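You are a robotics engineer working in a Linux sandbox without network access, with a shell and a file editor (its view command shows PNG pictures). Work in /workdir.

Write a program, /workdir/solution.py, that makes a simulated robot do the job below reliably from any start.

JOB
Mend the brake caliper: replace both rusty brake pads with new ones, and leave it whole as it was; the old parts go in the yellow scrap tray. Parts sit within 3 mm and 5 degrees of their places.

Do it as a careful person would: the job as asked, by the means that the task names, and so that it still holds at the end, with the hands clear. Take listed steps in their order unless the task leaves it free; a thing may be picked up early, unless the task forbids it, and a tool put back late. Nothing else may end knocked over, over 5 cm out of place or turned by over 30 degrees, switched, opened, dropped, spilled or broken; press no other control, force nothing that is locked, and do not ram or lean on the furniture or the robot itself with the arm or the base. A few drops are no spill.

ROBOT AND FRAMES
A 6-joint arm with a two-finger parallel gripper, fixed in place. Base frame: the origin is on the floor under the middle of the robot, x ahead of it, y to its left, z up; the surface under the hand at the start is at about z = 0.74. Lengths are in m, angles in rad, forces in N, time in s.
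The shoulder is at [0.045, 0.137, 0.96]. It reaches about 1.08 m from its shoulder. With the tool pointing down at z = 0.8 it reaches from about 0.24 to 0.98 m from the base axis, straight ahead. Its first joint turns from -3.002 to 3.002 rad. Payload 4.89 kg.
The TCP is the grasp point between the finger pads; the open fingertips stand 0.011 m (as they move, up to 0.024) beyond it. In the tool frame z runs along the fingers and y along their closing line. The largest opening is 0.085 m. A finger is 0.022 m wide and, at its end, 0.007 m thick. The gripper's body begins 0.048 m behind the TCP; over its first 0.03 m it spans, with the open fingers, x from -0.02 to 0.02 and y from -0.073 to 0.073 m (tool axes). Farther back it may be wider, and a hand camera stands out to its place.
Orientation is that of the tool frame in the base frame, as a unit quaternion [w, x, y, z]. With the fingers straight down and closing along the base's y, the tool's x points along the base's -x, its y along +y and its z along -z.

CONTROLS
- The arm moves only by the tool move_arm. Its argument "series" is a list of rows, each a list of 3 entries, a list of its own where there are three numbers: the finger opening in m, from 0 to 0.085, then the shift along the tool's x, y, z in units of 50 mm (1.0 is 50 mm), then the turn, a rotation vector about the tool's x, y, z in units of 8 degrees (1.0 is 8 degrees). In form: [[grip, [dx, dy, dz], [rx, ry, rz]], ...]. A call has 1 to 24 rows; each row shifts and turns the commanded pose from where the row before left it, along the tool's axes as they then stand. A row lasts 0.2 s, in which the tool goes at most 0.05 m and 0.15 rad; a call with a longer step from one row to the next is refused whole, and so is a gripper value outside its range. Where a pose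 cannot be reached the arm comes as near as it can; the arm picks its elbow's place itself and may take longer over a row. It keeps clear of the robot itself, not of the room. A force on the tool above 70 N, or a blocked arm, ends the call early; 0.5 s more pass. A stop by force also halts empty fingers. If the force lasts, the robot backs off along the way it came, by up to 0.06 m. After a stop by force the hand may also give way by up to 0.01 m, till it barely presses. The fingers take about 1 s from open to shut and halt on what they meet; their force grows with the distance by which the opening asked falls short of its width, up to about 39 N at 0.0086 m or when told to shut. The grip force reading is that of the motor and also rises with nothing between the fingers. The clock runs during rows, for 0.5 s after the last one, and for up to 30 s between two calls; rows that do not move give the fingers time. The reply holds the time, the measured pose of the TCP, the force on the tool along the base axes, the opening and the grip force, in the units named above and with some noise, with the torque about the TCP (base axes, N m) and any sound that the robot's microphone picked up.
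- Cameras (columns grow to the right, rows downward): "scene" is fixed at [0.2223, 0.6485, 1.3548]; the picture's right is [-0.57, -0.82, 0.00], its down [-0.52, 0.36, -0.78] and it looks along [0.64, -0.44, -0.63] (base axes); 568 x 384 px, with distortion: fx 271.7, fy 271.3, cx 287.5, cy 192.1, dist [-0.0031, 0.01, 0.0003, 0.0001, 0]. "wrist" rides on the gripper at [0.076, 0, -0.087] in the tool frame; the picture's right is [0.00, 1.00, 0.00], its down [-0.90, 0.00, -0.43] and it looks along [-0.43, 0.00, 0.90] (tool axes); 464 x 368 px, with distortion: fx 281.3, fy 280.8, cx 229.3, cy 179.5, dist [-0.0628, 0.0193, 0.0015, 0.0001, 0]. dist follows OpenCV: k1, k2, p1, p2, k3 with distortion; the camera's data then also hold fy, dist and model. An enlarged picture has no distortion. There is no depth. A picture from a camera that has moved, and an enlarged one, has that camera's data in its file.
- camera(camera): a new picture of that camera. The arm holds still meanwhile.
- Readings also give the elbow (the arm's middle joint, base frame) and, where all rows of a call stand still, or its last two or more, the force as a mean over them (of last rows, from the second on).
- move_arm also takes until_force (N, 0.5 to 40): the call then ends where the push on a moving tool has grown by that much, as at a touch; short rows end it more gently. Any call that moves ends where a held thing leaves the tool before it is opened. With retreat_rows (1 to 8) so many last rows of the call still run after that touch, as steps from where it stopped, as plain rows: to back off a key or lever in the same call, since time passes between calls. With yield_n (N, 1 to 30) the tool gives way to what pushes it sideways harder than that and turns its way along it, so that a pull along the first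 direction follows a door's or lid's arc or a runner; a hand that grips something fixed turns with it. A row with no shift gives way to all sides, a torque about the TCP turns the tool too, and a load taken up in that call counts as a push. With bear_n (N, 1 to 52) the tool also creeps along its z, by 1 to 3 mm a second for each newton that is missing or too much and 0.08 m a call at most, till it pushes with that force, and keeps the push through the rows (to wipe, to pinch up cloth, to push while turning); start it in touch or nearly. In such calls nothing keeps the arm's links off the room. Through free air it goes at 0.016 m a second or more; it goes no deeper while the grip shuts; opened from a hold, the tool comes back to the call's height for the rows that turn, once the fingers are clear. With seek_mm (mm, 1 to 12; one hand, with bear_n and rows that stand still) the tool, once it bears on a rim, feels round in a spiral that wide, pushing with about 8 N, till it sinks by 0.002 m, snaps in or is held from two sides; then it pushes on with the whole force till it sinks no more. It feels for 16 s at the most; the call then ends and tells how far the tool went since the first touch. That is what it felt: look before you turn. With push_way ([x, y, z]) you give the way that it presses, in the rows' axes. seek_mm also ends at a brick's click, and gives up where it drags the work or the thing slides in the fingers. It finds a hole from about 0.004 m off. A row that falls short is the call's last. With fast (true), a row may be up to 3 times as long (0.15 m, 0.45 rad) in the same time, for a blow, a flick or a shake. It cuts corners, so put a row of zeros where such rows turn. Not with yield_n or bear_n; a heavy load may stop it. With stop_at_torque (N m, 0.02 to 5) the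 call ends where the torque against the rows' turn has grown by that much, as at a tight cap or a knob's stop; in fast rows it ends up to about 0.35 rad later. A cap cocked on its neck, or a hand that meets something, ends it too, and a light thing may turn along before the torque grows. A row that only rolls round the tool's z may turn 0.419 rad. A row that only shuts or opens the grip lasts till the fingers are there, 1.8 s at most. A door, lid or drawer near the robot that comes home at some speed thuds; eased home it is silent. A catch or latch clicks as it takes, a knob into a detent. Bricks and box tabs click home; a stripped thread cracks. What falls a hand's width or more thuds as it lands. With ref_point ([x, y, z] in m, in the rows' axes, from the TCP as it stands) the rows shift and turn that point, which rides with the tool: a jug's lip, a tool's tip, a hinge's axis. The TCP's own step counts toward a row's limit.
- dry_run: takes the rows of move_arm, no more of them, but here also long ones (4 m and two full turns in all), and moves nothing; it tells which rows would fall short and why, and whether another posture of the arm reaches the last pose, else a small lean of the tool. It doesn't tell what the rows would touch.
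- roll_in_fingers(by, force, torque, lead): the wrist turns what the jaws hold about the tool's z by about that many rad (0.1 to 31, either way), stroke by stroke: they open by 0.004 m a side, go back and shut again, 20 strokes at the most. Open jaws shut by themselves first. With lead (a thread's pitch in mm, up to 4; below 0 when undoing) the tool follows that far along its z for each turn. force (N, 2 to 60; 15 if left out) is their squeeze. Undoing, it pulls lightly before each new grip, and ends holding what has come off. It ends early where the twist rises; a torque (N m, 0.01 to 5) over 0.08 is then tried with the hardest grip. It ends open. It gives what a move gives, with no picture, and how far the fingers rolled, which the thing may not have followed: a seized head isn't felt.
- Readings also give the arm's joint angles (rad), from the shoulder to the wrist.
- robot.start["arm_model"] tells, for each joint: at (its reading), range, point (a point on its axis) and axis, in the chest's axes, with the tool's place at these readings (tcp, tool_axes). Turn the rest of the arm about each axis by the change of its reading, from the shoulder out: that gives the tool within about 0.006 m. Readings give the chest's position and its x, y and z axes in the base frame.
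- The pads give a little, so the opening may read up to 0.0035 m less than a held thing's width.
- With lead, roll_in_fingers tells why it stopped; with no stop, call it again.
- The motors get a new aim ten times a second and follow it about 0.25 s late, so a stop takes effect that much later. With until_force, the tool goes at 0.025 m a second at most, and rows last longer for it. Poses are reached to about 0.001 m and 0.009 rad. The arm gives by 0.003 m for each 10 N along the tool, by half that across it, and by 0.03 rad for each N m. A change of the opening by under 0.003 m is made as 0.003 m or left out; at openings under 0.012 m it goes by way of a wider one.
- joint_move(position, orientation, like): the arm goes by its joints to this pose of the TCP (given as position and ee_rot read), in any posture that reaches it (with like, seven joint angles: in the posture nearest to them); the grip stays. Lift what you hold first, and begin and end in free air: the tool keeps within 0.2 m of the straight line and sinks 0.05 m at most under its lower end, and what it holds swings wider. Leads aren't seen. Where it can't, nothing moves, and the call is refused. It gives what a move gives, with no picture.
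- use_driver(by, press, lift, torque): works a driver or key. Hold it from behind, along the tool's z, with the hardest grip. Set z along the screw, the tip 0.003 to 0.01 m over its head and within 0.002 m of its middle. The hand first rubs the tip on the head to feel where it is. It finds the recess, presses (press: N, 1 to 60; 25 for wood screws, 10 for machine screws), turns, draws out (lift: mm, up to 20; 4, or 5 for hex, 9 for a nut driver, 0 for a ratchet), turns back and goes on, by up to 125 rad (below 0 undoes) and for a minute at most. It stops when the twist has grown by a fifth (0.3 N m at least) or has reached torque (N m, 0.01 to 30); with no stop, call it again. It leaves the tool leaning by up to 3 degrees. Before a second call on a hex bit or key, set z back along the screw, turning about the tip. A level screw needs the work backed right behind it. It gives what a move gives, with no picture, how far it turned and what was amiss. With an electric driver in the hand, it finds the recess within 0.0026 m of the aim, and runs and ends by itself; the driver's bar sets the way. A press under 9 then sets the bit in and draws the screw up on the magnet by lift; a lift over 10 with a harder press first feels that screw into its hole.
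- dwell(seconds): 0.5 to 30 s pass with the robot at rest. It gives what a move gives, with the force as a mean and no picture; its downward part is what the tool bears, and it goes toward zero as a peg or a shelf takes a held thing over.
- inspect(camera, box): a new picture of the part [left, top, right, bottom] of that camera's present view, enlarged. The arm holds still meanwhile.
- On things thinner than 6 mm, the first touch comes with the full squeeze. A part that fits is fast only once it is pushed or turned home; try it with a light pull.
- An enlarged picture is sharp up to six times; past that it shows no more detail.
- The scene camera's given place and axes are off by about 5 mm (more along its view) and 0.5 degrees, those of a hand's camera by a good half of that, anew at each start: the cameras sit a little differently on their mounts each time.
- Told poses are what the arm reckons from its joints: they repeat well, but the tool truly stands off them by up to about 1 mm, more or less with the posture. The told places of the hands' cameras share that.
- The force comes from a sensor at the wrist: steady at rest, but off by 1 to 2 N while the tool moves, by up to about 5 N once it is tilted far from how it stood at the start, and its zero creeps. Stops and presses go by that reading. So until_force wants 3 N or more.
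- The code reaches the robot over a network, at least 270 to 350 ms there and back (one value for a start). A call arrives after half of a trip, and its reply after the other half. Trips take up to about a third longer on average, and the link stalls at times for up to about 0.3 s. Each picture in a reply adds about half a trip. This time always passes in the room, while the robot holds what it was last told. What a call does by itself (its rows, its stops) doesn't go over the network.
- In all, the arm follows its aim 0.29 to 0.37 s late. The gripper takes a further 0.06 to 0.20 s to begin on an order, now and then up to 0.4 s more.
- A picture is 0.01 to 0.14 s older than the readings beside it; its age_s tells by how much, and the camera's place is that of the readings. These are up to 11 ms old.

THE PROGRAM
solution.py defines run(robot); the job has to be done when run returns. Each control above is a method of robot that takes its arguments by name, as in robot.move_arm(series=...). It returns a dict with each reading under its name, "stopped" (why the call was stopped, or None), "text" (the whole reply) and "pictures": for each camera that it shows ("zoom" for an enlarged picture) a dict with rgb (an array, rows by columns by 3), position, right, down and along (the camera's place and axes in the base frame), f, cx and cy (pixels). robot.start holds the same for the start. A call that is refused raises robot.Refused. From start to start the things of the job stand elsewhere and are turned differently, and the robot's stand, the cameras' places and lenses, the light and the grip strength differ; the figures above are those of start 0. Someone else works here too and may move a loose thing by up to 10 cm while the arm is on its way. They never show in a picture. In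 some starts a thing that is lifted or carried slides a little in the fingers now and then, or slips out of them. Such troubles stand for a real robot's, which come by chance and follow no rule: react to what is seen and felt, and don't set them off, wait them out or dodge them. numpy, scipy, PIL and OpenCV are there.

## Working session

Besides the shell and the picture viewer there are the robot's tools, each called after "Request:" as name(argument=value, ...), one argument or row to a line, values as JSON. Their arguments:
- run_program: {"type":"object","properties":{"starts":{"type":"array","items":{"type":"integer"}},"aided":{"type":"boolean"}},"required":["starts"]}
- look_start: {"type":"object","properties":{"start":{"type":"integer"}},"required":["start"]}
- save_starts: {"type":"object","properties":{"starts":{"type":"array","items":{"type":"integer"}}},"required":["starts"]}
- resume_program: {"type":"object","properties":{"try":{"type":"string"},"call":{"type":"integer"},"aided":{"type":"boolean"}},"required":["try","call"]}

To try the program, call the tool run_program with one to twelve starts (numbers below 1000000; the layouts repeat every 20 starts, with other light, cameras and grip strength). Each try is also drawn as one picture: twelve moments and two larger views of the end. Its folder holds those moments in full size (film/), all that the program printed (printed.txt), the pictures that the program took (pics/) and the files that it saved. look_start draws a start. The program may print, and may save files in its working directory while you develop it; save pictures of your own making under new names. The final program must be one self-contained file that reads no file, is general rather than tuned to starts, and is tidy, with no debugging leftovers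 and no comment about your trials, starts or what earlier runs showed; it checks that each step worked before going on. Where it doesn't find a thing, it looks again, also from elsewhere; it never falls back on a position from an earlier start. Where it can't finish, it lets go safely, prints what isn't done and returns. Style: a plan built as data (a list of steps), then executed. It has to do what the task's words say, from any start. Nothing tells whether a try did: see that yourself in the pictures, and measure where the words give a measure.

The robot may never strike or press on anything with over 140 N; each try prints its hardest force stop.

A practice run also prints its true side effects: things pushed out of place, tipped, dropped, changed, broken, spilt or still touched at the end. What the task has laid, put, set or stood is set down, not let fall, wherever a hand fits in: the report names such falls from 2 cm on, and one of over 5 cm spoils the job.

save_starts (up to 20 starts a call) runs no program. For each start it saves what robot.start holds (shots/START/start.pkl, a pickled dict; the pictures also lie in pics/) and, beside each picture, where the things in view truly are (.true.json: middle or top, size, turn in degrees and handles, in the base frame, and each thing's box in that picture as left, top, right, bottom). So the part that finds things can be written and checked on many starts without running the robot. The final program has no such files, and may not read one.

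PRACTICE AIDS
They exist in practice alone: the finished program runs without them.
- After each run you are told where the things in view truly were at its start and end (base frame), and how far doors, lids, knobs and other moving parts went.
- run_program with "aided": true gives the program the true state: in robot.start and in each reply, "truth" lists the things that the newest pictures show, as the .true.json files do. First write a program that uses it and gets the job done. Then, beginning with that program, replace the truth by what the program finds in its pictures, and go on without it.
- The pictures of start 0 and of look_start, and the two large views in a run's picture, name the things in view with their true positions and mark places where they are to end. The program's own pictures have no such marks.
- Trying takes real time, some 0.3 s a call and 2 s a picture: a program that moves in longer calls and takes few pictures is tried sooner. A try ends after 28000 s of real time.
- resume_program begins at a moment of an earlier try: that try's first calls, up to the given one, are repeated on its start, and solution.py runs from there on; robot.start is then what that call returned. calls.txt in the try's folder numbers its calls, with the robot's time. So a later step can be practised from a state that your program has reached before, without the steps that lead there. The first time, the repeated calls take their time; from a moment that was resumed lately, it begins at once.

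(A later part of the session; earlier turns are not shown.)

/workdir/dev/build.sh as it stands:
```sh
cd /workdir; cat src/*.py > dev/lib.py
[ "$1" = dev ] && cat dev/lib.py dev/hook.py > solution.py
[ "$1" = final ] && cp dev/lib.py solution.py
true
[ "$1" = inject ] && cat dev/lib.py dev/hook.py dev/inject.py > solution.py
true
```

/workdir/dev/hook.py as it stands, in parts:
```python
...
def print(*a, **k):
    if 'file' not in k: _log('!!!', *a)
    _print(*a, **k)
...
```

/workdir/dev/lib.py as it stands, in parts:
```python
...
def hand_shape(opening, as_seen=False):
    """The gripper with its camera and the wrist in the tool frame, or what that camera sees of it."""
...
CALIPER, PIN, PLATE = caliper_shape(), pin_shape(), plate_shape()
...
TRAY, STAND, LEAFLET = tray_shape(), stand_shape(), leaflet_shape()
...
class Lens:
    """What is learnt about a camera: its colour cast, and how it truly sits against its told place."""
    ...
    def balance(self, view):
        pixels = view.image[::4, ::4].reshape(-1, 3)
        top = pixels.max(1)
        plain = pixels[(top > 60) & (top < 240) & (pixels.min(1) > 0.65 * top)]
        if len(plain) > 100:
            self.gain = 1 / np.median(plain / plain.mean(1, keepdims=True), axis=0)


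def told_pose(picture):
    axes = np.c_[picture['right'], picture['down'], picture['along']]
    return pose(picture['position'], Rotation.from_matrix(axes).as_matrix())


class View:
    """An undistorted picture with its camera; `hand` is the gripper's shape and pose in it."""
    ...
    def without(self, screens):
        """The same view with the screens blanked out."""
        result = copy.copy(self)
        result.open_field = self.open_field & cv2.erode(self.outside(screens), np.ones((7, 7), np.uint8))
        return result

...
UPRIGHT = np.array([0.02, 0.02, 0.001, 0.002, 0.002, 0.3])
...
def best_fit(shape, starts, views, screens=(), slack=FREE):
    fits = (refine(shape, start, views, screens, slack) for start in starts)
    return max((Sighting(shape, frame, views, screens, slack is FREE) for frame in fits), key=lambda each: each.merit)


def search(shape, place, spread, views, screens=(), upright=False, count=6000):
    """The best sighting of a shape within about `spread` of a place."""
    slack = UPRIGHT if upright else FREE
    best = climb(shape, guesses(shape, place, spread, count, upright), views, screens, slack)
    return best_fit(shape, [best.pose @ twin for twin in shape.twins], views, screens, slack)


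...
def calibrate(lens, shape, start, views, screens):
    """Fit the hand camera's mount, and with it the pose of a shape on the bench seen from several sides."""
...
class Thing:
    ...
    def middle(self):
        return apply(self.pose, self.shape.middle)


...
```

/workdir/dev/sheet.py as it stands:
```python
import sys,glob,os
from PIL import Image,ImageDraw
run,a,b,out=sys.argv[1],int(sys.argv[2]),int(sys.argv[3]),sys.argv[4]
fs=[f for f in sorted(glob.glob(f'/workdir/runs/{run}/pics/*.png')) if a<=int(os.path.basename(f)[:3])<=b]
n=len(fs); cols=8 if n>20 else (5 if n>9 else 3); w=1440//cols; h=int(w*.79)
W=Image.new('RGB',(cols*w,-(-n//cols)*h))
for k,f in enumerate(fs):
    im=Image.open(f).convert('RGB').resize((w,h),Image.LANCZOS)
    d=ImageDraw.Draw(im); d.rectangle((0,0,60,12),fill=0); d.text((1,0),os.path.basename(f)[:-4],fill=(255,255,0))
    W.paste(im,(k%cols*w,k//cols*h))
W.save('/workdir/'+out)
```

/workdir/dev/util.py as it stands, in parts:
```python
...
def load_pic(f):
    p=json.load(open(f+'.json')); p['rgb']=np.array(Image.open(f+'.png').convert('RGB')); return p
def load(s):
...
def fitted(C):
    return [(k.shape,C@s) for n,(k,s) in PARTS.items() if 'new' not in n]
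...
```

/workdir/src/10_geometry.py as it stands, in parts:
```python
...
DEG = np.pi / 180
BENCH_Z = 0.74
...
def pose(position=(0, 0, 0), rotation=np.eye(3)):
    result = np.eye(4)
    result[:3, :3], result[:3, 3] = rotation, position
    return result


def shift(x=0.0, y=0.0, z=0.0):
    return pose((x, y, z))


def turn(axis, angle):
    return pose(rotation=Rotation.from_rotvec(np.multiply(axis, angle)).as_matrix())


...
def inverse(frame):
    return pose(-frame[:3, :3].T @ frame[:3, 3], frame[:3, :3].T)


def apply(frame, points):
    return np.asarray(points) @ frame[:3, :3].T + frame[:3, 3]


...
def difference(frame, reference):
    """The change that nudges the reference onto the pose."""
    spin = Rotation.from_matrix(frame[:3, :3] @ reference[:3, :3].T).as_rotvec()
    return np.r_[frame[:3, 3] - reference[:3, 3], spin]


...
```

View /workdir/a.png

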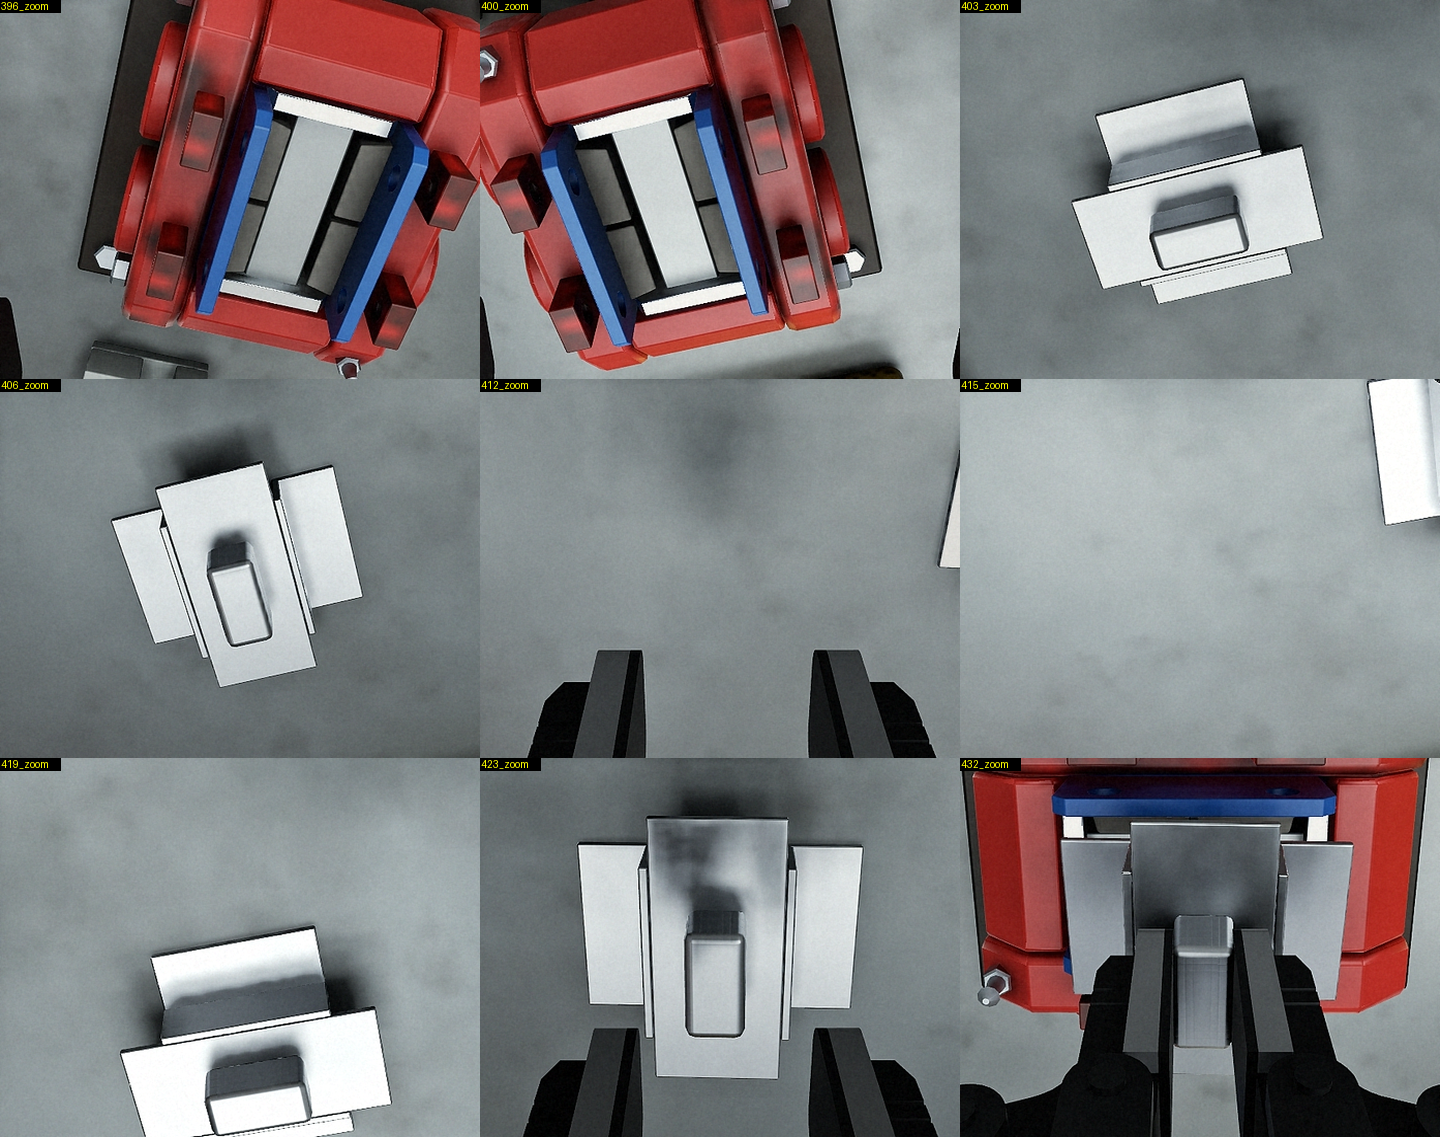

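View /workdir/b.png

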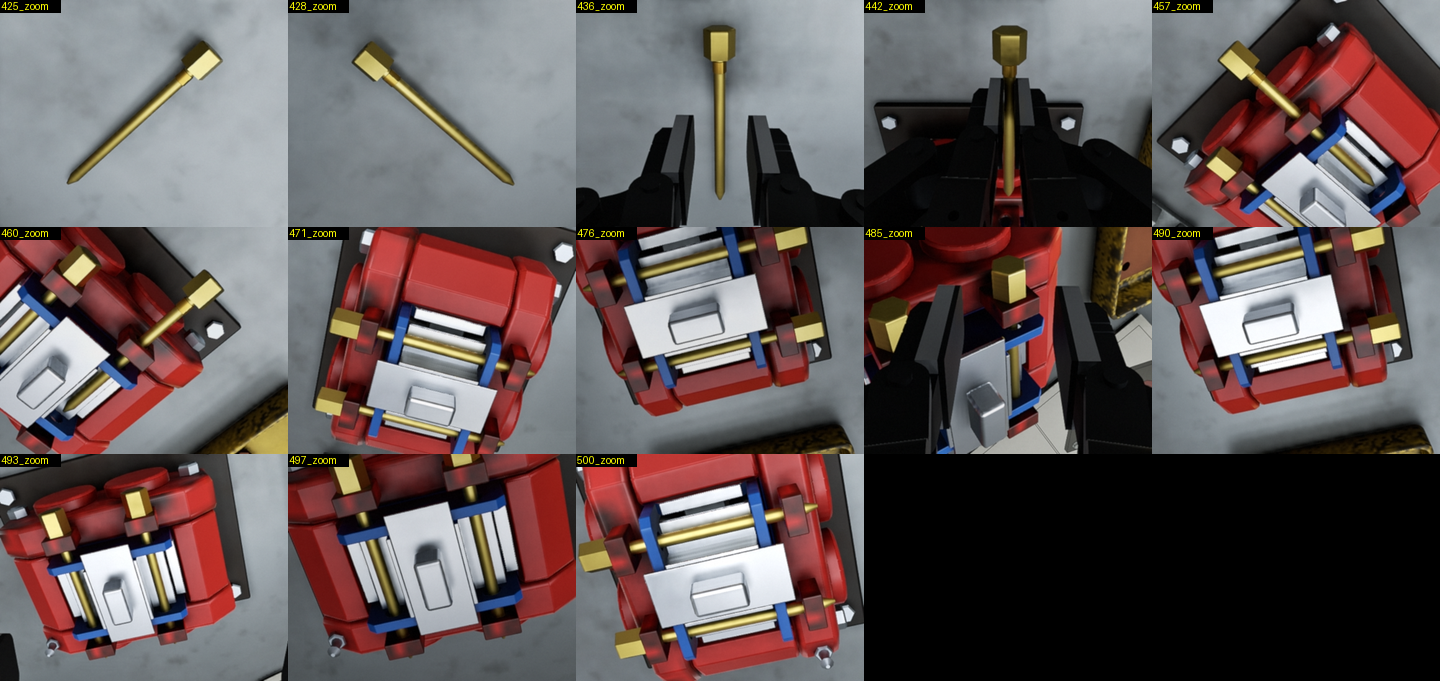

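Request:
run_program(
  starts=[4021,17305,52886,90412,131313,246816,380010,507218,733104,999989],
)

```text
start 4021: the program ran to its end; ended at 1028 s after 506 calls; force stops 0; side effects: none; picture: runs/021_start4021/film.png
truly, at the start (base frame, m): new brake pad middle [0.745, 0.327, 0.769], turned 176.0 degrees; new brake pad middle [0.72, 0.498, 0.769], turned 19.0 degrees; anti-rattle plate middle [0.53, 0.502, 0.837], turned -45.0 degrees; retaining pin middle [0.51, 0.516, 0.827], turned -45.0 degrees; retaining pin middle [0.544, 0.482, 0.827], turned -45.0 degrees; rusty brake pad middle [0.514, 0.485, 0.806], turned -45.0 degrees; rusty brake pad middle [0.547, 0.518, 0.806], turned 135.0 degrees; yellow scrap tray top [0.357, 0.682, 0.744], turned -45.0 degrees; pad stand middle [0.679, 0.311, 0.752], turned -45.0 degrees
truly, at the end (base frame, m): new brake pad middle [0.517, 0.489, 0.806], turned -45.0 degrees; new brake pad middle [0.544, 0.515, 0.806], turned 135.0 degrees; anti-rattle plate middle [0.531, 0.502, 0.837], turned -45.0 degrees; retaining pin middle [0.511, 0.516, 0.827], turned -45.0 degrees; retaining pin middle [0.545, 0.482, 0.827], turned -45.0 degrees; rusty brake pad middle [0.344, 0.726, 0.748], turned 46.0 degrees; rusty brake pad middle [0.406, 0.663, 0.748], turned -135.0 degrees; yellow scrap tray top [0.357, 0.682, 0.744], turned -45.0 degrees; pad stand middle [0.679, 0.311, 0.752], turned -45.0 degrees; yellow scrap tray middle [0.357, 0.682, 0.755], turned -45.0 degrees; brake pad leaflet middle [0.663, 0.801, 0.873], turned -47.0 degrees
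Both pads are replaced, and the caliper is whole again.

start 17305: the program ran to its end; ended at 1157 s after 574 calls; force stops 0; side effects: none; picture: runs/021_start17305/film.png
truly, at the start (base frame, m): new brake pad middle [0.772, 0.048, 0.769], turned -86.0 degrees; new brake pad middle [0.72, 0.472, 0.748], turned -68.0 degrees; anti-rattle plate middle [0.601, 0.431, 0.837], turned -45.0 degrees; retaining pin middle [0.581, 0.445, 0.827], turned -45.0 degrees; retaining pin middle [0.615, 0.411, 0.827], turned -45.0 degrees; rusty brake pad middle [0.585, 0.415, 0.806], turned -45.0 degrees; rusty brake pad middle [0.618, 0.448, 0.806], turned 135.0 degrees; yellow scrap tray top [0.428, 0.612, 0.744], turned -45.0 degrees; pad stand middle [0.75, 0.24, 0.752], turned -45.0 degrees
truly, at the end (base frame, m): new brake pad middle [0.615, 0.445, 0.806], turned 135.0 degrees; new brake pad middle [0.588, 0.417, 0.806], turned -45.0 degrees; anti-rattle plate middle [0.6, 0.43, 0.837], turned -45.0 degrees; retaining pin middle [0.581, 0.445, 0.827], turned -45.0 degrees; retaining pin middle [0.615, 0.411, 0.827], turned -46.0 degrees; rusty brake pad middle [0.415, 0.656, 0.748], turned 48.0 degrees; rusty brake pad middle [0.474, 0.592, 0.748], turned -135.0 degrees; yellow scrap tray top [0.428, 0.612, 0.744], turned -45.0 degrees; yellow scrap tray middle [0.428, 0.612, 0.755], turned -45.0 degrees; pad stand middle [0.75, 0.24, 0.752], turned -45.0 degrees; brake pad leaflet middle [0.773, 0.695, 0.873], turned -44.0 degrees
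fit near new pad: stopped in row 7: the held thing left the tool
drive_home right pin: stopped in row 8: the held thing left the tool
Both pads are replaced, and the caliper is whole again.

start 52886: the program ran to its end; ended at 1079 s after 543 calls; force stops 0; side effects: none; picture: runs/021_start52886/film.png
truly, at the start (base frame, m): new brake pad middle [0.381, 0.418, 0.748], turned -165.0 degrees; new brake pad middle [0.363, 0.326, 0.769], turned 103.0 degrees; anti-rattle plate middle [0.424, 0.537, 0.837], turned -45.0 degrees; retaining pin middle [0.404, 0.551, 0.827], turned -45.0 degrees; retaining pin middle [0.438, 0.517, 0.827], turned -45.0 degrees; rusty brake pad middle [0.408, 0.521, 0.806], turned -45.0 degrees; rusty brake pad middle [0.441, 0.554, 0.806], turned 135.0 degrees; yellow scrap tray top [0.251, 0.718, 0.744], turned -45.0 degrees; pad stand middle [0.573, 0.346, 0.752], turned -45.0 degrees
truly, at the end (base frame, m): new brake pad middle [0.411, 0.524, 0.806], turned -45.0 degrees; new brake pad middle [0.438, 0.55, 0.806], turned 135.0 degrees; anti-rattle plate middle [0.423, 0.537, 0.837], turned -45.0 degrees; retaining pin middle [0.404, 0.551, 0.827], turned -44.0 degrees; retaining pin middle [0.438, 0.517, 0.827], turned -46.0 degrees; rusty brake pad middle [0.234, 0.767, 0.748], turned 47.0 degrees; rusty brake pad middle [0.296, 0.702, 0.748], turned -136.0 degrees; yellow scrap tray top [0.251, 0.718, 0.744], turned -45.0 degrees; yellow scrap tray middle [0.251, 0.718, 0.755], turned -45.0 degrees; pad stand middle [0.573, 0.346, 0.752], turned -45.0 degrees; brake pad leaflet middle [0.622, 0.769, 0.873], turned -38.0 degrees
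Both pads are replaced, and the caliper is whole again.

start 90412: the program ran to its end; ended at 1109 s after 534 calls; force stops 0; side effects: none; picture: runs/021_start90412/film.png
truly, at the start (base frame, m): new brake pad middle [0.367, -0.416, 0.761], turned -44.0 degrees; new brake pad middle [0.36, -0.649, 0.769], turned 99.0 degrees; anti-rattle plate middle [0.502, -0.389, 0.837], turned -135.0 degrees; retaining pin middle [0.516, -0.369, 0.827], turned -135.0 degrees; retaining pin middle [0.482, -0.403, 0.827], turned -135.0 degrees; rusty brake pad middle [0.486, -0.372, 0.806], turned -135.0 degrees; rusty brake pad middle [0.519, -0.405, 0.806], turned 45.0 degrees; yellow scrap tray top [0.682, -0.215, 0.744], turned -135.0 degrees; yellow scrap tray middle [0.682, -0.215, 0.755], turned -135.0 degrees
truly, at the end (base frame, m): new brake pad middle [0.489, -0.376, 0.806], turned -135.0 degrees; new brake pad middle [0.515, -0.402, 0.806], turned 45.0 degrees; anti-rattle plate middle [0.502, -0.389, 0.837], turned -135.0 degrees; retaining pin middle [0.516, -0.369, 0.827], turned -136.0 degrees; retaining pin middle [0.482, -0.403, 0.827], turned -136.0 degrees; rusty brake pad middle [0.728, -0.201, 0.748], turned -45.0 degrees; rusty brake pad middle [0.665, -0.265, 0.748], turned 135.0 degrees; yellow scrap tray top [0.682, -0.215, 0.744], turned -135.0 degrees; yellow scrap tray middle [0.682, -0.215, 0.755], turned -135.0 degrees; pad stand middle [0.311, -0.537, 0.752], turned -135.0 degrees; brake pad leaflet middle [0.745, -0.622, 0.873], turned -137.0 degrees
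Both pads are replaced, and the caliper is whole again.

start 131313: the program ran to its end; ended at 1110 s after 536 calls; force stops 0; side effects: none; picture: runs/021_start131313/film.png
truly, at the start (base frame, m): new brake pad middle [0.718, 0.468, 0.769], turned 143.0 degrees; new brake pad middle [0.347, 0.522, 0.748], turned 99.0 degrees; anti-rattle plate middle [0.46, 0.573, 0.837], turned -45.0 degrees; retaining pin middle [0.44, 0.587, 0.827], turned -45.0 degrees; retaining pin middle [0.474, 0.553, 0.827], turned -45.0 degrees; rusty brake pad middle [0.443, 0.556, 0.806], turned -45.0 degrees; rusty brake pad middle [0.476, 0.589, 0.806], turned 135.0 degrees; yellow scrap tray top [0.287, 0.753, 0.744], turned -45.0 degrees
truly, at the end (base frame, m): new brake pad middle [0.473, 0.586, 0.806], turned 135.0 degrees; new brake pad middle [0.446, 0.56, 0.806], turned -45.0 degrees; anti-rattle plate middle [0.46, 0.573, 0.837], turned -45.0 degrees; retaining pin middle [0.44, 0.587, 0.827], turned -46.0 degrees; retaining pin middle [0.474, 0.553, 0.827], turned -46.0 degrees; rusty brake pad middle [0.273, 0.798, 0.748], turned 46.0 degrees; rusty brake pad middle [0.335, 0.733, 0.748], turned -134.0 degrees; yellow scrap tray top [0.287, 0.753, 0.744], turned -45.0 degrees; yellow scrap tray middle [0.287, 0.753, 0.755], turned -45.0 degrees; brake pad leaflet middle [0.628, 0.789, 0.873], turned -58.0 degrees; pad stand middle [0.608, 0.382, 0.752], turned -45.0 degrees
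Both pads are replaced, and the caliper is whole again.

start 246816: the program ran to its end; ended at 1081 s after 532 calls; force stops 0; side effects: none; picture: runs/021_start246816/film.png
truly, at the start (base frame, m): new brake pad middle [0.502, -0.268, 0.761], turned -44.0 degrees; new brake pad middle [0.646, -0.416, 0.769], turned -147.0 degrees; anti-rattle plate middle [0.643, -0.247, 0.837], turned -135.0 degrees; retaining pin middle [0.657, -0.227, 0.827], turned -135.0 degrees; retaining pin middle [0.623, -0.261, 0.827], turned -135.0 degrees; rusty brake pad middle [0.627, -0.231, 0.806], turned -135.0 degrees; rusty brake pad middle [0.66, -0.264, 0.806], turned 45.0 degrees; yellow scrap tray top [0.824, -0.074, 0.744], turned -135.0 degrees; pad stand middle [0.453, -0.396, 0.752], turned -135.0 degrees
truly, at the end (base frame, m): new brake pad middle [0.63, -0.234, 0.806], turned -135.0 degrees; new brake pad middle [0.657, -0.261, 0.806], turned 45.0 degrees; anti-rattle plate middle [0.644, -0.247, 0.837], turned -135.0 degrees; retaining pin middle [0.658, -0.228, 0.827], turned -135.0 degrees; retaining pin middle [0.624, -0.262, 0.827], turned -135.0 degrees; rusty brake pad middle [0.868, -0.058, 0.748], turned 134.0 degrees; rusty brake pad middle [0.779, -0.089, 0.748], turned -47.0 degrees; yellow scrap tray top [0.824, -0.074, 0.744], turned -135.0 degrees; pad stand middle [0.453, -0.396, 0.752], turned -135.0 degrees; yellow scrap tray middle [0.824, -0.074, 0.755], turned -135.0 degrees; brake pad leaflet middle [0.957, -0.398, 0.873], turned -145.0 degrees
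Both pads are replaced, and the caliper is whole again.

start 380010: the program ran to its end; ended at 1070 s after 503 calls; force stops 0; side effects: none; picture: runs/021_start380010/film.png
truly, at the start (base frame, m): new brake pad middle [0.777, 0.179, 0.769], turned -24.0 degrees; new brake pad middle [0.449, 0.205, 0.769], turned 107.0 degrees; anti-rattle plate middle [0.46, 0.431, 0.837], turned -45.0 degrees; retaining pin middle [0.44, 0.445, 0.827], turned -45.0 degrees; retaining pin middle [0.474, 0.411, 0.827], turned -45.0 degrees; rusty brake pad middle [0.443, 0.415, 0.806], turned -45.0 degrees; rusty brake pad middle [0.476, 0.448, 0.806], turned 135.0 degrees; yellow scrap tray top [0.286, 0.612, 0.744], turned -45.0 degrees; yellow scrap tray middle [0.286, 0.612, 0.755], turned -45.0 degrees
truly, at the end (base frame, m): new brake pad middle [0.473, 0.445, 0.806], turned 135.0 degrees; new brake pad middle [0.447, 0.418, 0.806], turned -45.0 degrees; anti-rattle plate middle [0.459, 0.431, 0.837], turned -45.0 degrees; retaining pin middle [0.44, 0.445, 0.827], turned -45.0 degrees; retaining pin middle [0.474, 0.411, 0.827], turned -45.0 degrees; rusty brake pad middle [0.271, 0.656, 0.748], turned 45.0 degrees; rusty brake pad middle [0.337, 0.589, 0.748], turned -135.0 degrees; yellow scrap tray top [0.286, 0.612, 0.744], turned -45.0 degrees; brake pad leaflet middle [0.67, 0.496, 0.873], turned -40.0 degrees; yellow scrap tray middle [0.286, 0.612, 0.755], turned -45.0 degrees; pad stand middle [0.608, 0.24, 0.752], turned -45.0 degrees
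Both pads are replaced, and the caliper is whole again.

start 507218: the program ran to its end; ended at 1043 s after 497 calls; force stops 0; side effects: none; picture: runs/021_start507218/film.png
truly, at the start (base frame, m): new brake pad middle [0.582, -0.135, 0.769], turned 79.0 degrees; new brake pad middle [0.832, -0.218, 0.769], turned -172.0 degrees; anti-rattle plate middle [0.78, -0.07, 0.837], turned -90.0 degrees; retaining pin middle [0.776, -0.046, 0.827], turned -90.0 degrees; retaining pin middle [0.776, -0.094, 0.827], turned -90.0 degrees; rusty brake pad middle [0.757, -0.07, 0.806], turned -90.0 degrees; rusty brake pad middle [0.803, -0.07, 0.806], turned 90.0 degrees; yellow scrap tray top [0.785, 0.18, 0.744], turned -90.0 degrees; yellow scrap tray middle [0.785, 0.18, 0.755], turned -90.0 degrees
truly, at the end (base frame, m): new brake pad middle [0.799, -0.07, 0.806], turned 90.0 degrees; new brake pad middle [0.761, -0.07, 0.806], turned -90.0 degrees; anti-rattle plate middle [0.78, -0.07, 0.837], turned -90.0 degrees; retaining pin middle [0.776, -0.046, 0.827], turned -91.0 degrees; retaining pin middle [0.776, -0.094, 0.827], turned -91.0 degrees; rusty brake pad middle [0.806, 0.221, 0.748], turned 0.0 degrees; rusty brake pad middle [0.763, 0.135, 0.748], turned -179.0 degrees; yellow scrap tray top [0.785, 0.18, 0.744], turned -90.0 degrees; yellow scrap tray middle [0.785, 0.18, 0.755], turned -90.0 degrees; brake pad leaflet middle [1.106, -0.095, 0.873], turned -98.0 degrees; pad stand middle [0.75, -0.31, 0.752], turned -90.0 degrees
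Both pads are replaced, and the caliper is whole again.

start 733104: the program ran to its end; ended at 537 s after 198 calls; force stops 0; side effects: none; picture: runs/021_start733104/film.png
truly, at the start (base frame, m): new brake pad middle [0.41, -0.671, 0.769], turned -11.0 degrees; new brake pad middle [0.593, -0.676, 0.769], turned 126.0 degrees; anti-rattle plate middle [0.714, -0.389, 0.837], turned -135.0 degrees; retaining pin middle [0.728, -0.369, 0.827], turned -135.0 degrees; retaining pin middle [0.694, -0.403, 0.827], turned -135.0 degrees; rusty brake pad middle [0.698, -0.372, 0.806], turned -135.0 degrees; rusty brake pad middle [0.731, -0.405, 0.806], turned 45.0 degrees; yellow scrap tray top [0.895, -0.215, 0.744], turned -135.0 degrees
truly, at the end (base frame, m): new brake pad middle [0.41, -0.671, 0.769], turned -11.0 degrees; new brake pad middle [0.593, -0.676, 0.769], turned 126.0 degrees; anti-rattle plate middle [0.714, -0.389, 0.837], turned -135.0 degrees; retaining pin middle [0.59, -0.24, 0.745], turned -135.0 degrees; retaining pin middle [0.491, -0.338, 0.745], turned -135.0 degrees; rusty brake pad middle [0.698, -0.372, 0.806], turned -135.0 degrees; rusty brake pad middle [0.731, -0.405, 0.806], turned 45.0 degrees; yellow scrap tray top [0.895, -0.215, 0.744], turned -135.0 degrees; yellow scrap tray middle [0.895, -0.215, 0.755], turned -135.0 degrees; brake pad leaflet middle [1.012, -0.512, 0.873], turned -128.0 degrees; pad stand middle [0.523, -0.537, 0.752], turned -135.0 degrees
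lay_aside plate: there is no room to handle the plate
lay_aside plate: there is no room to handle the plate
lay_aside plate: there is no room to handle the plate
lay_aside plate: there is no room to handle the plate
lay_aside plate: there is no room to handle the plate
lay_aside plate: there is no room to handle the plate
lay_aside plate: there is no room to handle the plate
lay_aside plate: there is no room to handle the plate
lay_aside plate: there is no room to handle the plate
lay_aside plate: there is no room to handle the plate
lay_aside plate: there is no room to handle the plate
lay_aside plate: there is no room to handle the plate
lay_aside plate: there is no room to handle the plate
lay_aside plate: there is no room to handle the plate
lay_aside plate: there is no room to handle the plate
lay_aside plate: there is no room to handle the plate
Stopped: too many attempts. Not done: lay_aside plate, scrap near rusty pad, scrap far rusty pad, fit far new pad, fit near new pad, fit plate, drive_home right pin, drive_home left pin, check plate, check right pin, check left pin

start 999989: the program ran to its end; ended at 980 s after 481 calls; force stops 0; side effects: none; picture: runs/021_start999989/film.png
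truly, at the start (base frame, m): new brake pad middle [0.499, 0.28, 0.769], turned -179.0 degrees; new brake pad middle [0.554, 0.159, 0.769], turned -109.0 degrees; anti-rattle plate middle [0.495, 0.467, 0.837], turned -45.0 degrees; retaining pin middle [0.475, 0.481, 0.827], turned -45.0 degrees; retaining pin middle [0.509, 0.447, 0.827], turned -45.0 degrees; rusty brake pad middle [0.479, 0.45, 0.806], turned -45.0 degrees; rusty brake pad middle [0.512, 0.483, 0.806], turned 135.0 degrees; yellow scrap tray top [0.322, 0.647, 0.744], turned -45.0 degrees; pad stand middle [0.644, 0.276, 0.752], turned -45.0 degrees
truly, at the end (base frame, m): new brake pad middle [0.508, 0.48, 0.806], turned 135.0 degrees; new brake pad middle [0.481, 0.453, 0.806], turned -45.0 degrees; anti-rattle plate middle [0.495, 0.467, 0.837], turned -45.0 degrees; retaining pin middle [0.475, 0.481, 0.827], turned -46.0 degrees; retaining pin middle [0.509, 0.447, 0.827], turned -46.0 degrees; rusty brake pad middle [0.305, 0.692, 0.748], turned 45.0 degrees; rusty brake pad middle [0.364, 0.631, 0.748], turned -135.0 degrees; yellow scrap tray top [0.322, 0.647, 0.744], turned -45.0 degrees; yellow scrap tray middle [0.322, 0.647, 0.755], turned -45.0 degrees; brake pad leaflet middle [0.623, 0.715, 0.873], turned -35.0 degrees; pad stand middle [0.644, 0.276, 0.752], turned -45.0 degrees
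Both pads are replaced, and the caliper is whole again.
```

```bash
cd /workdir; cat dev/replay.py; cat dev/hook.py; cat dev/lg.sh; cat runs/021_start733104/pics/010_zoom.json; python dev/sheet.py 021_start733104 0 150 a.png
```

```text
import sys, os, pickle, types
os.environ['HOOKLOG']='/tmp/replay.txt'; os.environ['OMP_NUM_THREADS']='1'
from util import *
class Stop(BaseException): pass
def rec(run):
    R=pickle.load(open(f'/workdir/runs/{run}/rec.pkl','rb'))
    for a,b in zip(R,R[1:]):
        for k in ('position','ee_rot','grip_width'): b[2].setdefault(k,a[2][k])
    return R
def pics(run, ids):
    R=rec(run); return [list(R[i][2]['pictures'].values())[0]['rgb'] for i in ids]
def replay(run, upto, src=None):
    """re-run the run's own solution on its recorded replies; stops before call upto+1. returns module namespace"""
    R=rec(run)
    class Rob:
        start=R[0][2]; n=0
        class Refused(Exception): pass
        def __getattr__(s,k):
            def f(**kw):
                if s.n>=upto: raise Stop()
                s.n+=1
                if R[s.n][0]!=k: print('diverged at',s.n,k,R[s.n][0]); raise Stop()
                return R[s.n][2]
            return f
    m=types.ModuleType('m'); exec(compile(open(src or f'/workdir/runs/{run}/solution.py').read(),'sol','exec'),m.__dict__)
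    try: m.run(Rob())
    except Stop: pass
    return m, m._S['M']
def views(run):
    """View maker for any picture call of a run, with the calibration from its log"""
    import re
    R=rec(run); t=open(f'/workdir/runs/{run}/log.txt').read()
    a,b=re.search(r"measure_caliper -> \('\[(.*?)\]', '\[(.*?)\]'",t).groups()
    C=P(a); lens=Lens(); lens.correction=P(b)
    W=[(i,r[2]) for i,r in enumerate(R) if r[1].get('camera')=='wrist']
    ms=[inverse(tool_of(r))@told_pose(list(r['pictures'].values())[0]) for i,r in W]
    mount=nudged(ms[0], np.median([difference(m,ms[0]) for m in ms],0))
    def V(i):
        r=R[i][2]; p=list(r['pictures'].values())[0]
        if R[i][1]['camera']=='scene':
            l=Lens(); v=View(p,l); l.balance(v); return v
        return View(p,lens,(hand_shape(round(r['grip_width'],3),True),told_pose(p)@inverse(mount)))
    lens.balance(V(W[1][0]))
    return V,C,R
def P(a):
    v=np.array(a.split() if isinstance(a,str) else a,float); return nudged(np.eye(4),v*np.r_[[1e-3]*3,[DEG]*3])
if __name__=='__main__':
    ims=pics(sys.argv[1],[int(a) for a in sys.argv[2:]]); mont(ims,min(4,len(ims)))


# ======================= DEV HOOK =======================
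import pickle as _pk, time as _tm, traceback as _tb, os as _os
np.set_printoptions(precision=1, suppress=True, linewidth=250)
_L = open(_os.environ.get('HOOKLOG', 'log.txt'), 'w'); _S = dict(n=0, pic=0, t=0, depth=0, M=None, truth={}, rec=[], t0=_tm.time())
def _log(*a):
    print('%4d %5.0f' % (_S['n'], _S['t']), ' ' * _S['depth'], *a, file=_L); _L.flush()
def _f(v): return '[' + ' '.join('%.1f' % x for x in v) + ']'
def _mm(a, b=np.eye(4)): return _f(difference(a, b) * np.r_[[1000] * 3, [1 / DEG] * 3])
def _C():
    M = _S['M']; return np.eye(4) if M is None or M.bench.caliper.pose is None else inverse(M.bench.caliper.pose)
def _rel(a): return None if a is None else _mm(_C() @ a)
class _Rob:
    def __init__(s, r): s.r = r; s.start = r.start; s.Refused = r.Refused; _S['rec'].append(('start', {}, dict(r.start)))
    def __getattr__(s, k):
        def call(**kw):
            rep = getattr(s.r, k)(**kw); _S['n'] += 1; _S['t'] = rep.get('time', _S['t']); _S['rec'].append((k, kw, dict(rep)))
            if k in ('camera', 'inspect') and rep.get('truth'): _S['truth'] = rep['truth']
            if k == 'move_arm' and (rep['stopped'] or 'until_force' in kw or rep.get('heard') or not np.any([r[1:] for r in kw['series']])):
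                _log('mv', kw.get('until_force', ''), _f(apply(_C(), rep['position']) * 1000), 'F', _f(_C()[:3, :3] @ rep.get('mean force', rep['contact_force'])), 'w %.1f' % (rep['grip_width'] * 1000), (rep['stopped'] or '')[11:50], rep.get('heard') or '')
            return rep
        return call
def _wrap(cls, name, before=None, after=None):
    f = getattr(cls, name)
    def g(*a, **k):
        if before: _log(name, before(*a, **k))
        _S['depth'] += 1
        try: r = f(*a, **k)
        finally: _S['depth'] -= 1
        if after: _log(name, '->', after(r, *a, **k))
        return r
    g.__name__ = name; setattr(cls, name, g)
def _true(part, frame=None):
    middle = part.middle if frame is None else apply(frame, part.shape.middle)
    key = {id(PIN): 'pin', id(PLATE): 'plate', id(NEW_PAD): 'new', id(OLD_PAD): 'rusty'}[id(part.shape)]
    c = [t for t in _S['truth'] if key in t['name'] and 'centre' in t]
    if not c: return ''
    t = min(c, key=lambda t: np.linalg.norm(middle - t['centre']))
    return 'err ' + _f(_C()[:3, :3] @ (middle - t['centre']) * 1000) + ' y%s t%s' % (t.get('yaw'), t.get('tilt'))
def _sg(s): return 'in %.2f e %.2f c %.2f m %.0f %s' % (s.in_sight, s.edges, s.colour, s.merit, 'S' * int(s.sure))
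_bf, _cl, _se = best_fit, climb, search
def _mk(f, name):
    def g(*a, **k):
        _S['in'] = _S.get('in', 0) + 1; r = f(*a, **k); _S['in'] -= 1
        if not _S['in']: _log('.' + name, _mm(r.pose) if r.pose[2, 3] < .4 else _rel(r.pose), _sg(r))
        return r
    return g
best_fit, climb, search = _mk(_bf, 'fit'), _mk(_cl, 'climb'), _mk(_se, 'search')
def _gr(g): return 'w%.0f o%.0f %s c%.1f' % (g.width * 1000, g.opening * 1000, _mm(inverse(g.pose)), g.cost)
def _perf(m, action, name=''):
    _S['rec'][0][1].setdefault('steps', []).append(dict(call=_S['n'], step=(action.__name__, name), poses={t.name: t.pose for t in m.bench.known()}, corr=m.eyes.lens.correction, gain=m.eyes.lens.gain, mount=m.eyes.mount))
    _S['M'] = m; return '=========== %s %s (real %.0f cpu %.0f)' % (action.__name__, name, _tm.time() - _S['t0'], _tm.process_time())
_wrap(Mechanic, 'perform', _perf)
_wrap(Bench, 'locate', None, lambda r, b, p, *a: (p.name, _rel(p.pose), _true(p)))
_wrap(Bench, 'measure_caliper', None, lambda r, b, p: (_mm(b.caliper.pose), _mm(b.eyes.lens.correction)))
_wrap(Mechanic, 'choose', None, lambda r, m, p, *a: r and (_gr(r[0]), 'tilt %.0f %.0f' % tuple(angle_between((x @ r[0].pose)[:3, 2], -Z) / DEG for x in (p.pose, r[1])), _rel(r[1])))
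def _mg(m, *a): _S['g'] = inverse(m.grasp.pose); return '@ %s %s' % (m.held.name, _mm(_S['g']))
_wrap(Mechanic, 'measure_grasp', _mg, lambda r, m, *a: 'slid ' + _mm(inverse(m.grasp.pose), _S['g']) + ' ' + _true(m.held, m.held_pose()))
_ex = Bench.examine
def _examine(b, part, frame, *a):
    e = dict(name=part.name, frame=frame, first=_S['n'], poses={t.name: t.pose for t in b.known()}); _S['rec'][0][1].setdefault('examine', []).append(e)
    r = _ex(b, part, frame, *a); e.update(last=_S['n'], result=r); return r
Bench.examine = _examine
_wrap(Mechanic, 'press', lambda m, p: '%.1f' % (m.proud(p) * 1000))
_wrap(Bench, 'looks_bare', None, lambda r, *a: r)
_wrap(Mechanic, 'release', lambda m, *a: _rel(m.held_pose()))
_print = print
def print(*a, **k):
    if 'file' not in k: _log('!!!', *a)
    _print(*a, **k)
_run = run
def run(robot):
    try: _run(_Rob(robot))
    except Exception: _log(_tb.format_exc()); _print(_tb.format_exc()[-600:])
    _log('END real %.0f cpu %.0f' % (_tm.time() - _S['t0'], _tm.process_time()))
    if 'HOOKLOG' not in _os.environ: _pk.dump(_S['rec'], open('rec.pkl', 'wb'))
# lg.sh run from to
grep -v "\.fit\|\.climb\|measure_grasp @\|looks_bare -> True" /workdir/runs/$1/log.txt | awk -v a=${2:-0} -v b=${3:-99999} '($1>=a && $1<=b) || $1+0==0' | grep -v "mv  \[.*w [0-9.]*  $\|mv \(4\|30\) .*w [0-9.]*  $" | sed 's/: the force on the tool changed b.*//; s/  */ /g' | cut -c1-170cat: runs/021_start733104/pics/010_zoom.json: No such file or directory
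```

View /workdir/a.png

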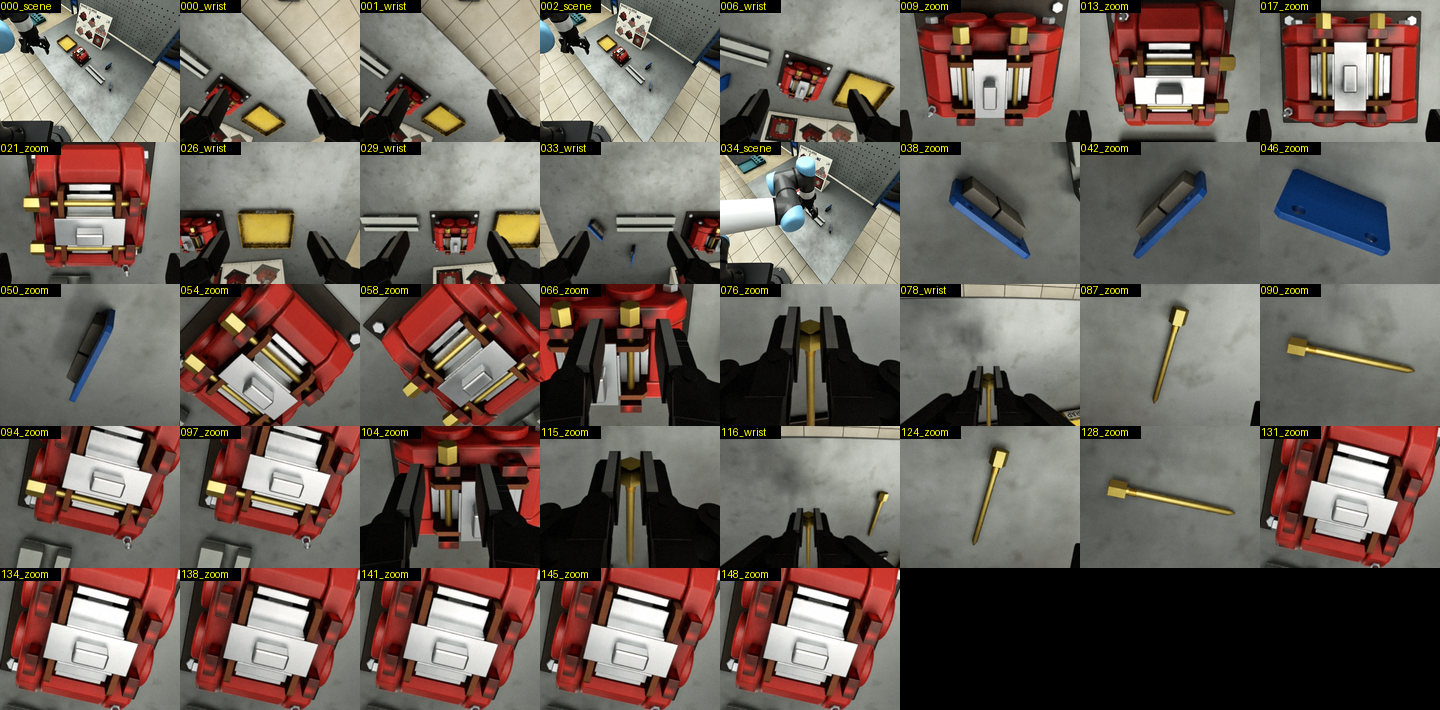

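```bash
cd /workdir/dev; cat util.py | head -40; cat ../runs/021_start733104/pics/026_wrist.json; echo; cat ../runs/021_start733104/pics/009_zoom.json; echo; cat ../runs/021_start733104/pics/034_scene.json; echo; cat ../runs/021_start733104/pics/000_scene.json; echo; grep -h "search" ../runs/017_start50/log.txt | head; ls ../runs | wc -l; ls ../runs/*/rec.pkl | wc -l
```

```text
import sys, os, json, pickle, time
os.system('sh /workdir/dev/build.sh')
sys.path.insert(0,'/workdir/dev')
from lib import *
import lib
from PIL import Image
np.set_printoptions(precision=2, suppress=True, linewidth=200)
S12=[0,1,4,5,6,10,11,12,13,16,18,19]
def tool_of(a):
    q=a['ee_rot']; return pose(a['position'], Rotation.from_quat(list(q[1:])+[q[0]]).as_matrix())
def load_pic(f):
    p=json.load(open(f+'.json')); p['rgb']=np.array(Image.open(f+'.png').convert('RGB')); return p
def load(s):
    d=pickle.load(open(f'/workdir/runs/006_start{s}/data.pkl','rb'))
    w=[e for e in d if e['tag']!='scene']
    ms=[inverse(tool_of(e['arm']))@told_pose(e['pic']) for e in w]
    mount=nudged(ms[0], np.median([difference(m,ms[0]) for m in ms],0))
    lens=Lens(); lens.balance([e['pic'] for e in d if e['tag']=='first']); lens.mount=mount
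    out={}
    for e in w:
        out.setdefault(e['tag'],[]).append(View(e['pic'],lens,(hand_shape(e['arm']['grip_width'],True), told_pose(e['pic'])@inverse(mount))))
    sl=Lens(); e=[e for e in d if e['tag']=='scene'][0]; sl.balance([e['pic']]); out['scene']=[View(e['pic'],sl)]
    T={}
    for e in d:
        for t in e['truth'] or []:
            if 'centre' in t and t not in T.setdefault(t['name'],[]): T[t['name']].append(t)
    pl=T['anti-rattle plate'][0]
    C=shift(*pl['centre'][:2],0.74)@turn(Z,(pl['yaw']+90)*DEG)
    return out,lens,C,T
def fitted(C):
    return [(k.shape,C@s) for n,(k,s) in PARTS.items() if 'new' not in n]
def draw(view, things, sc=2, gamma=0.75, hand=True):
    im=cv2.resize(np.uint8(255*(view.image.clip(0,255)/255)**gamma),None,fx=sc,fy=sc,interpolation=cv2.INTER_CUBIC)
    for k,(sh,fr) in enumerate(things):
        scr=[t for j,t in enumerate(things) if j!=k]
        m=EdgeMatch(view,sh,fr,view.screens(scr) if hand else scr,0.001)
        for p,o,c in zip(m.pixels,m.offsets,m.clarity):
            q=(p+0.5)*sc-0.5
            cv2.circle(im,(int(q[0]*16),int(q[1]*16)),16,(0,255,0) if c>0 and abs(o)<2*m.noise else (255,0,255),-1,cv2.LINE_AA,4)
    return im
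{"position": [0.7276, -0.0329, 1.101], "right": [0.7107, 0.7035, 0.0014], "down": [0.6333, -0.6407, 0.4342], "along": [0.3063, -0.3077, -0.9008], "f": 281.3, "cx": 229.3, "cy": 179.5, "fy": 280.8, "dist": [-0.0628, 0.0193, 0.0015, 0.0001, 0], "model": "radial", "age_s": 0.108}
{"position": [0.6439, -0.3189, 1.0077], "right": [0.7067, 0.7075, 0.0018], "down": [0.6376, -0.6378, 0.4321], "along": [0.3068, -0.3042, -0.9018], "f": 552.6, "cx": 232.5, "cy": 188.2, "age_s": 0.12}
{"position": [0.052, -0.5, 1.5141], "right": [0.0078, -1.0, 0.0], "down": [-0.8231, -0.0064, -0.5679], "along": [0.5679, 0.0044, -0.8231], "f": 292.0, "cx": 287.5, "cy": 192.1, "fy": 291.5, "dist": [-0.0031, 0.01, 0.0003, 0.0001, 0], "model": "radial", "age_s": 0.119}
{"position": [0.052, -0.5, 1.5141], "right": [0.0078, -1.0, 0.0], "down": [-0.8231, -0.0064, -0.5679], "along": [0.5679, 0.0044, -0.8231], "f": 292.0, "cx": 287.5, "cy": 192.1, "fy": 291.5, "dist": [-0.0031, 0.01, 0.0003, 0.0001, 0], "model": "radial", "age_s": 0.115}
   2     0   .search [467.5 431.4 739.4 -0.1 -0.0 -134.7] in 0.80 e 0.76 c 0.73 m 320 S
   2     0   .search [590.8 535.0 740.4 -0.1 -0.1 4.4] in 0.81 e 0.53 c 0.40 m -289 
   2     0   .search [817.7 369.4 740.0 0.1 0.0 76.3] in 0.81 e 0.52 c 0.32 m -374 
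   2     0   .search [764.7 401.2 739.4 0.1 -0.0 43.0] in 0.80 e 0.51 c 0.34 m -363 
   5    14   .search [456.2 432.2 740.9 0.1 0.1 44.8] in 0.83 e 0.74 c 0.74 m 253 S
  27    53   .search [107.0 -112.6 -0.7 0.1 0.2 5.0] in 0.40 e 0.70 c 0.79 m 151 S
  27    53   .search [-29.5 -240.7 -0.7 -0.0 0.1 -0.0] in 0.57 e 0.85 c 1.00 m 242 S
  27    53   .search [2.2 246.0 -0.4 -0.0 -0.0 -1.8] in 0.87 e 0.60 c 1.00 m 108 S
  27    53    .search [-162.0 -157.0 33.1 -25.4 -3.3 59.3] in 0.72 e 0.88 c 0.90 m 117 S
  30    68    .search [-162.0 -155.2 28.5 -6.8 -4.1 61.9] in 0.63 e 0.84 c 0.97 m 155 S
90
43
```

```bash
cd /workdir/dev; cat > offline.py <<'EOF'
import os; os.environ['OMP_NUM_THREADS']='1'
from util import *
import glob,re
cv2.setNumThreads(1)
LEAF=[(0.999,-0.07,-90),(0.663,0.801,-47),(0.916,-0.108,-70),(0.637,0.636,-30),(1.012,-0.512,-128),(0.773,0.695,-44),(0.622,0.769,-38),(0.994,-0.085,-94),(0.698,0.671,-25),(0.623,0.715,-35),(0.67,0.496,-40),(0.82,-0.238,-106),(0.744,-0.622,-137),(0.628,0.789,-58),(0.678,0.667,-46),(0.652,0.695,-62),(0.957,-0.397,-145),(0.716,0.556,-45),(1.106,-0.095,-98),(0.931,0.146,-103)]
CAL=[(0.68,-0.07,-90),(0.53,0.502,-45),(0.63,-0.07,-90),(0.46,0.361,-45),(0.714,-0.389,-135),(0.601,0.431,-45),(0.424,0.537,-45),(0.68,-0.07,-90),(0.53,0.431,-45),(0.495,0.467,-45),(0.46,0.431,-45),(0.58,-0.12,-90),(0.502,-0.389,-135),(0.46,0.573,-45),(0.53,0.431,-45),(0.53,0.431,-45),(0.644,-0.247,-135),(0.495,0.396,-45),(0.78,-0.07,-90),(0.68,0.03,-90)]
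def fr(t): return shift(t[0],t[1],BENCH_Z)@turn(Z,(t[2]+90)*DEG)
def truth(run):
    k=int(run.split('start')[1])%20
    C=fr(CAL[k]); L=fr(LEAF[k])@shift(-LEAFLET.middle[0])
    S={15:fr((0.785,0.258,-77)),17:fr((0.676,0.252,-38))}.get(k,C@shift(-0.03,-0.24))
    return C,L,S
MOUNT=pose([0.076,0,-0.087],Rotation.from_matrix(np.c_[[0,1,0],[-0.9015,0,-0.4327],[-0.4327,0,0.9015]]).as_matrix())
def files(run): return [f[:-4] for f in sorted(glob.glob(f'/workdir/runs/{run}/pics/*.png'))]
def setup(run):
    F=files(run); lens=Lens()
    def V(f,w=0.085):
        if isinstance(f,int): f=[g for g in F if int(os.path.basename(g)[:3])==f][0]
        p=load_pic(f)
        if 'scene' in f:
            l=Lens(); v=View(p,l); l.balance(v); return v
        return View(p,lens,(hand_shape(w,True),told_pose(p)@inverse(MOUNT)))
    z=next(i for i,f in enumerate(F) if 'zoom' in f); e=next(i for i in range(z,99) if 'zoom' not in F[i]); s=next(i for i in range(e,99) if 'scene' in F[i])
    lens.balance(V(F[z-1]))
    cache=f'/workdir/dev/cache/{run}.pkl'; os.makedirs('/workdir/dev/cache',exist_ok=True)
    if not os.path.exists(cache):
        C=truth(run)[0]; C=calibrate(lens,CALIPER,C,[V(f) for f in F[z:e]],fitted(C)); pickle.dump((C,lens.correction),open(cache,'wb'))
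    C,lens.correction=pickle.load(open(cache,'rb'))
    return V,C,dict(first=F[3],closer=F[z-1],wide=F[e:s],scene=F[s])
def mm(a,b=np.eye(4)): return np.round(difference(a,b)*np.r_[[1000]*3,[1/DEG]*3],1)
def sg(s): return 'in %.2f e %.2f c %.2f m %.0f %s'%(s.in_sight,s.edges,s.colour,s.merit,'S'*int(s.sure))
EOF
cat > t12.py <<'EOF'
from offline import *
run='021_start733104'
V,C,f=setup(run); _,L,S=truth(run)
views=[V(x) for x in f['wide']]+[V(f['scene'])]; scr=[(CALIPER,C)]+fitted(C)
bl=[v.without(scr) for v in views]
print('true',mm(inverse(C)@L),sg(best_fit(LEAFLET,[L],bl,scr,UPRIGHT)))
for k in range(12):
    t=time.time(); s=search(LEAFLET,apply(C,CALIPER.middle),0.4,bl,scr,upright=True,count=30000); print(mm(inverse(C)@s.pose),sg(s),round(time.time()-t,1))
scr.append((LEAFLET,L)); bl=[v.without(scr) for v in views[:3]]
for k in range(5):
    s=search(STAND,apply(C,CALIPER.middle),0.35,bl,scr,upright=True,count=30000); print(mm(inverse(C)@s.pose),sg(s))
EOF
python t12.py
```

```text
true [202.  111.1  -0.1  -0.   -0.    7.1] in 0.42 e 0.48 c 0.38 m -180 
[197.   56.7   1.9  -0.   -0.1 -84.2] in 0.19 e 0.47 c 0.49 m -56  5.4
[196.9  56.   -0.2  -0.   -0.1 -84.6] in 0.19 e 0.45 c 0.50 m -61  3.9
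[197.8  55.7  -0.1  -0.   -0.1 -84.4] in 0.19 e 0.45 c 0.51 m -58  4.5
[190.9  56.   -1.2  -0.   -0.2 -83.9] in 0.19 e 0.47 c 0.48 m -59  3.7
[196.8  56.1  -1.4  -0.1  -0.1 -84.1] in 0.19 e 0.45 c 0.52 m -56  3.5
[197.4  55.4  -1.3  -0.1  -0.1 -84.4] in 0.19 e 0.44 c 0.51 m -59  3.6
[195.5  56.3   0.2  -0.1  -0.1 -84.5] in 0.19 e 0.48 c 0.49 m -54  3.8
[195.7  56.3  -0.2  -0.    0.1 -84.4] in 0.19 e 0.46 c 0.51 m -57  3.5
[197.5  56.4   1.1  -0.1  -0.  -84.3] in 0.19 e 0.46 c 0.50 m -57  3.7
[197.2  56.9  -0.    0.   -0.  -84.2] in 0.19 e 0.47 c 0.50 m -56  3.0
[197.9  56.3  -1.3   0.    0.  -84.3] in 0.19 e 0.44 c 0.52 m -60  4.4
[197.5  57.2  -0.3   0.   -0.  -84. ] in 0.19 e 0.47 c 0.50 m -58  4.6
[ -30.7 -240.2   -0.8   -0.1   -0.    -0.1] in 0.57 e 0.81 c 1.00 m 226 S
[ -30.7 -240.2   -0.9   -0.1    0.    -0.1] in 0.57 e 0.81 c 1.00 m 226 S
[ -30.7 -240.1   -0.8   -0.1    0.    -0. ] in 0.57 e 0.81 c 1.00 m 226 S
[ -30.6 -240.2   -1.    -0.1    0.1   -0.1] in 0.57 e 0.82 c 1.00 m 227 S
[ -30.6 -240.2   -0.8   -0.1   -0.1   -0.1] in 0.57 e 0.81 c 1.00 m 226 S
```

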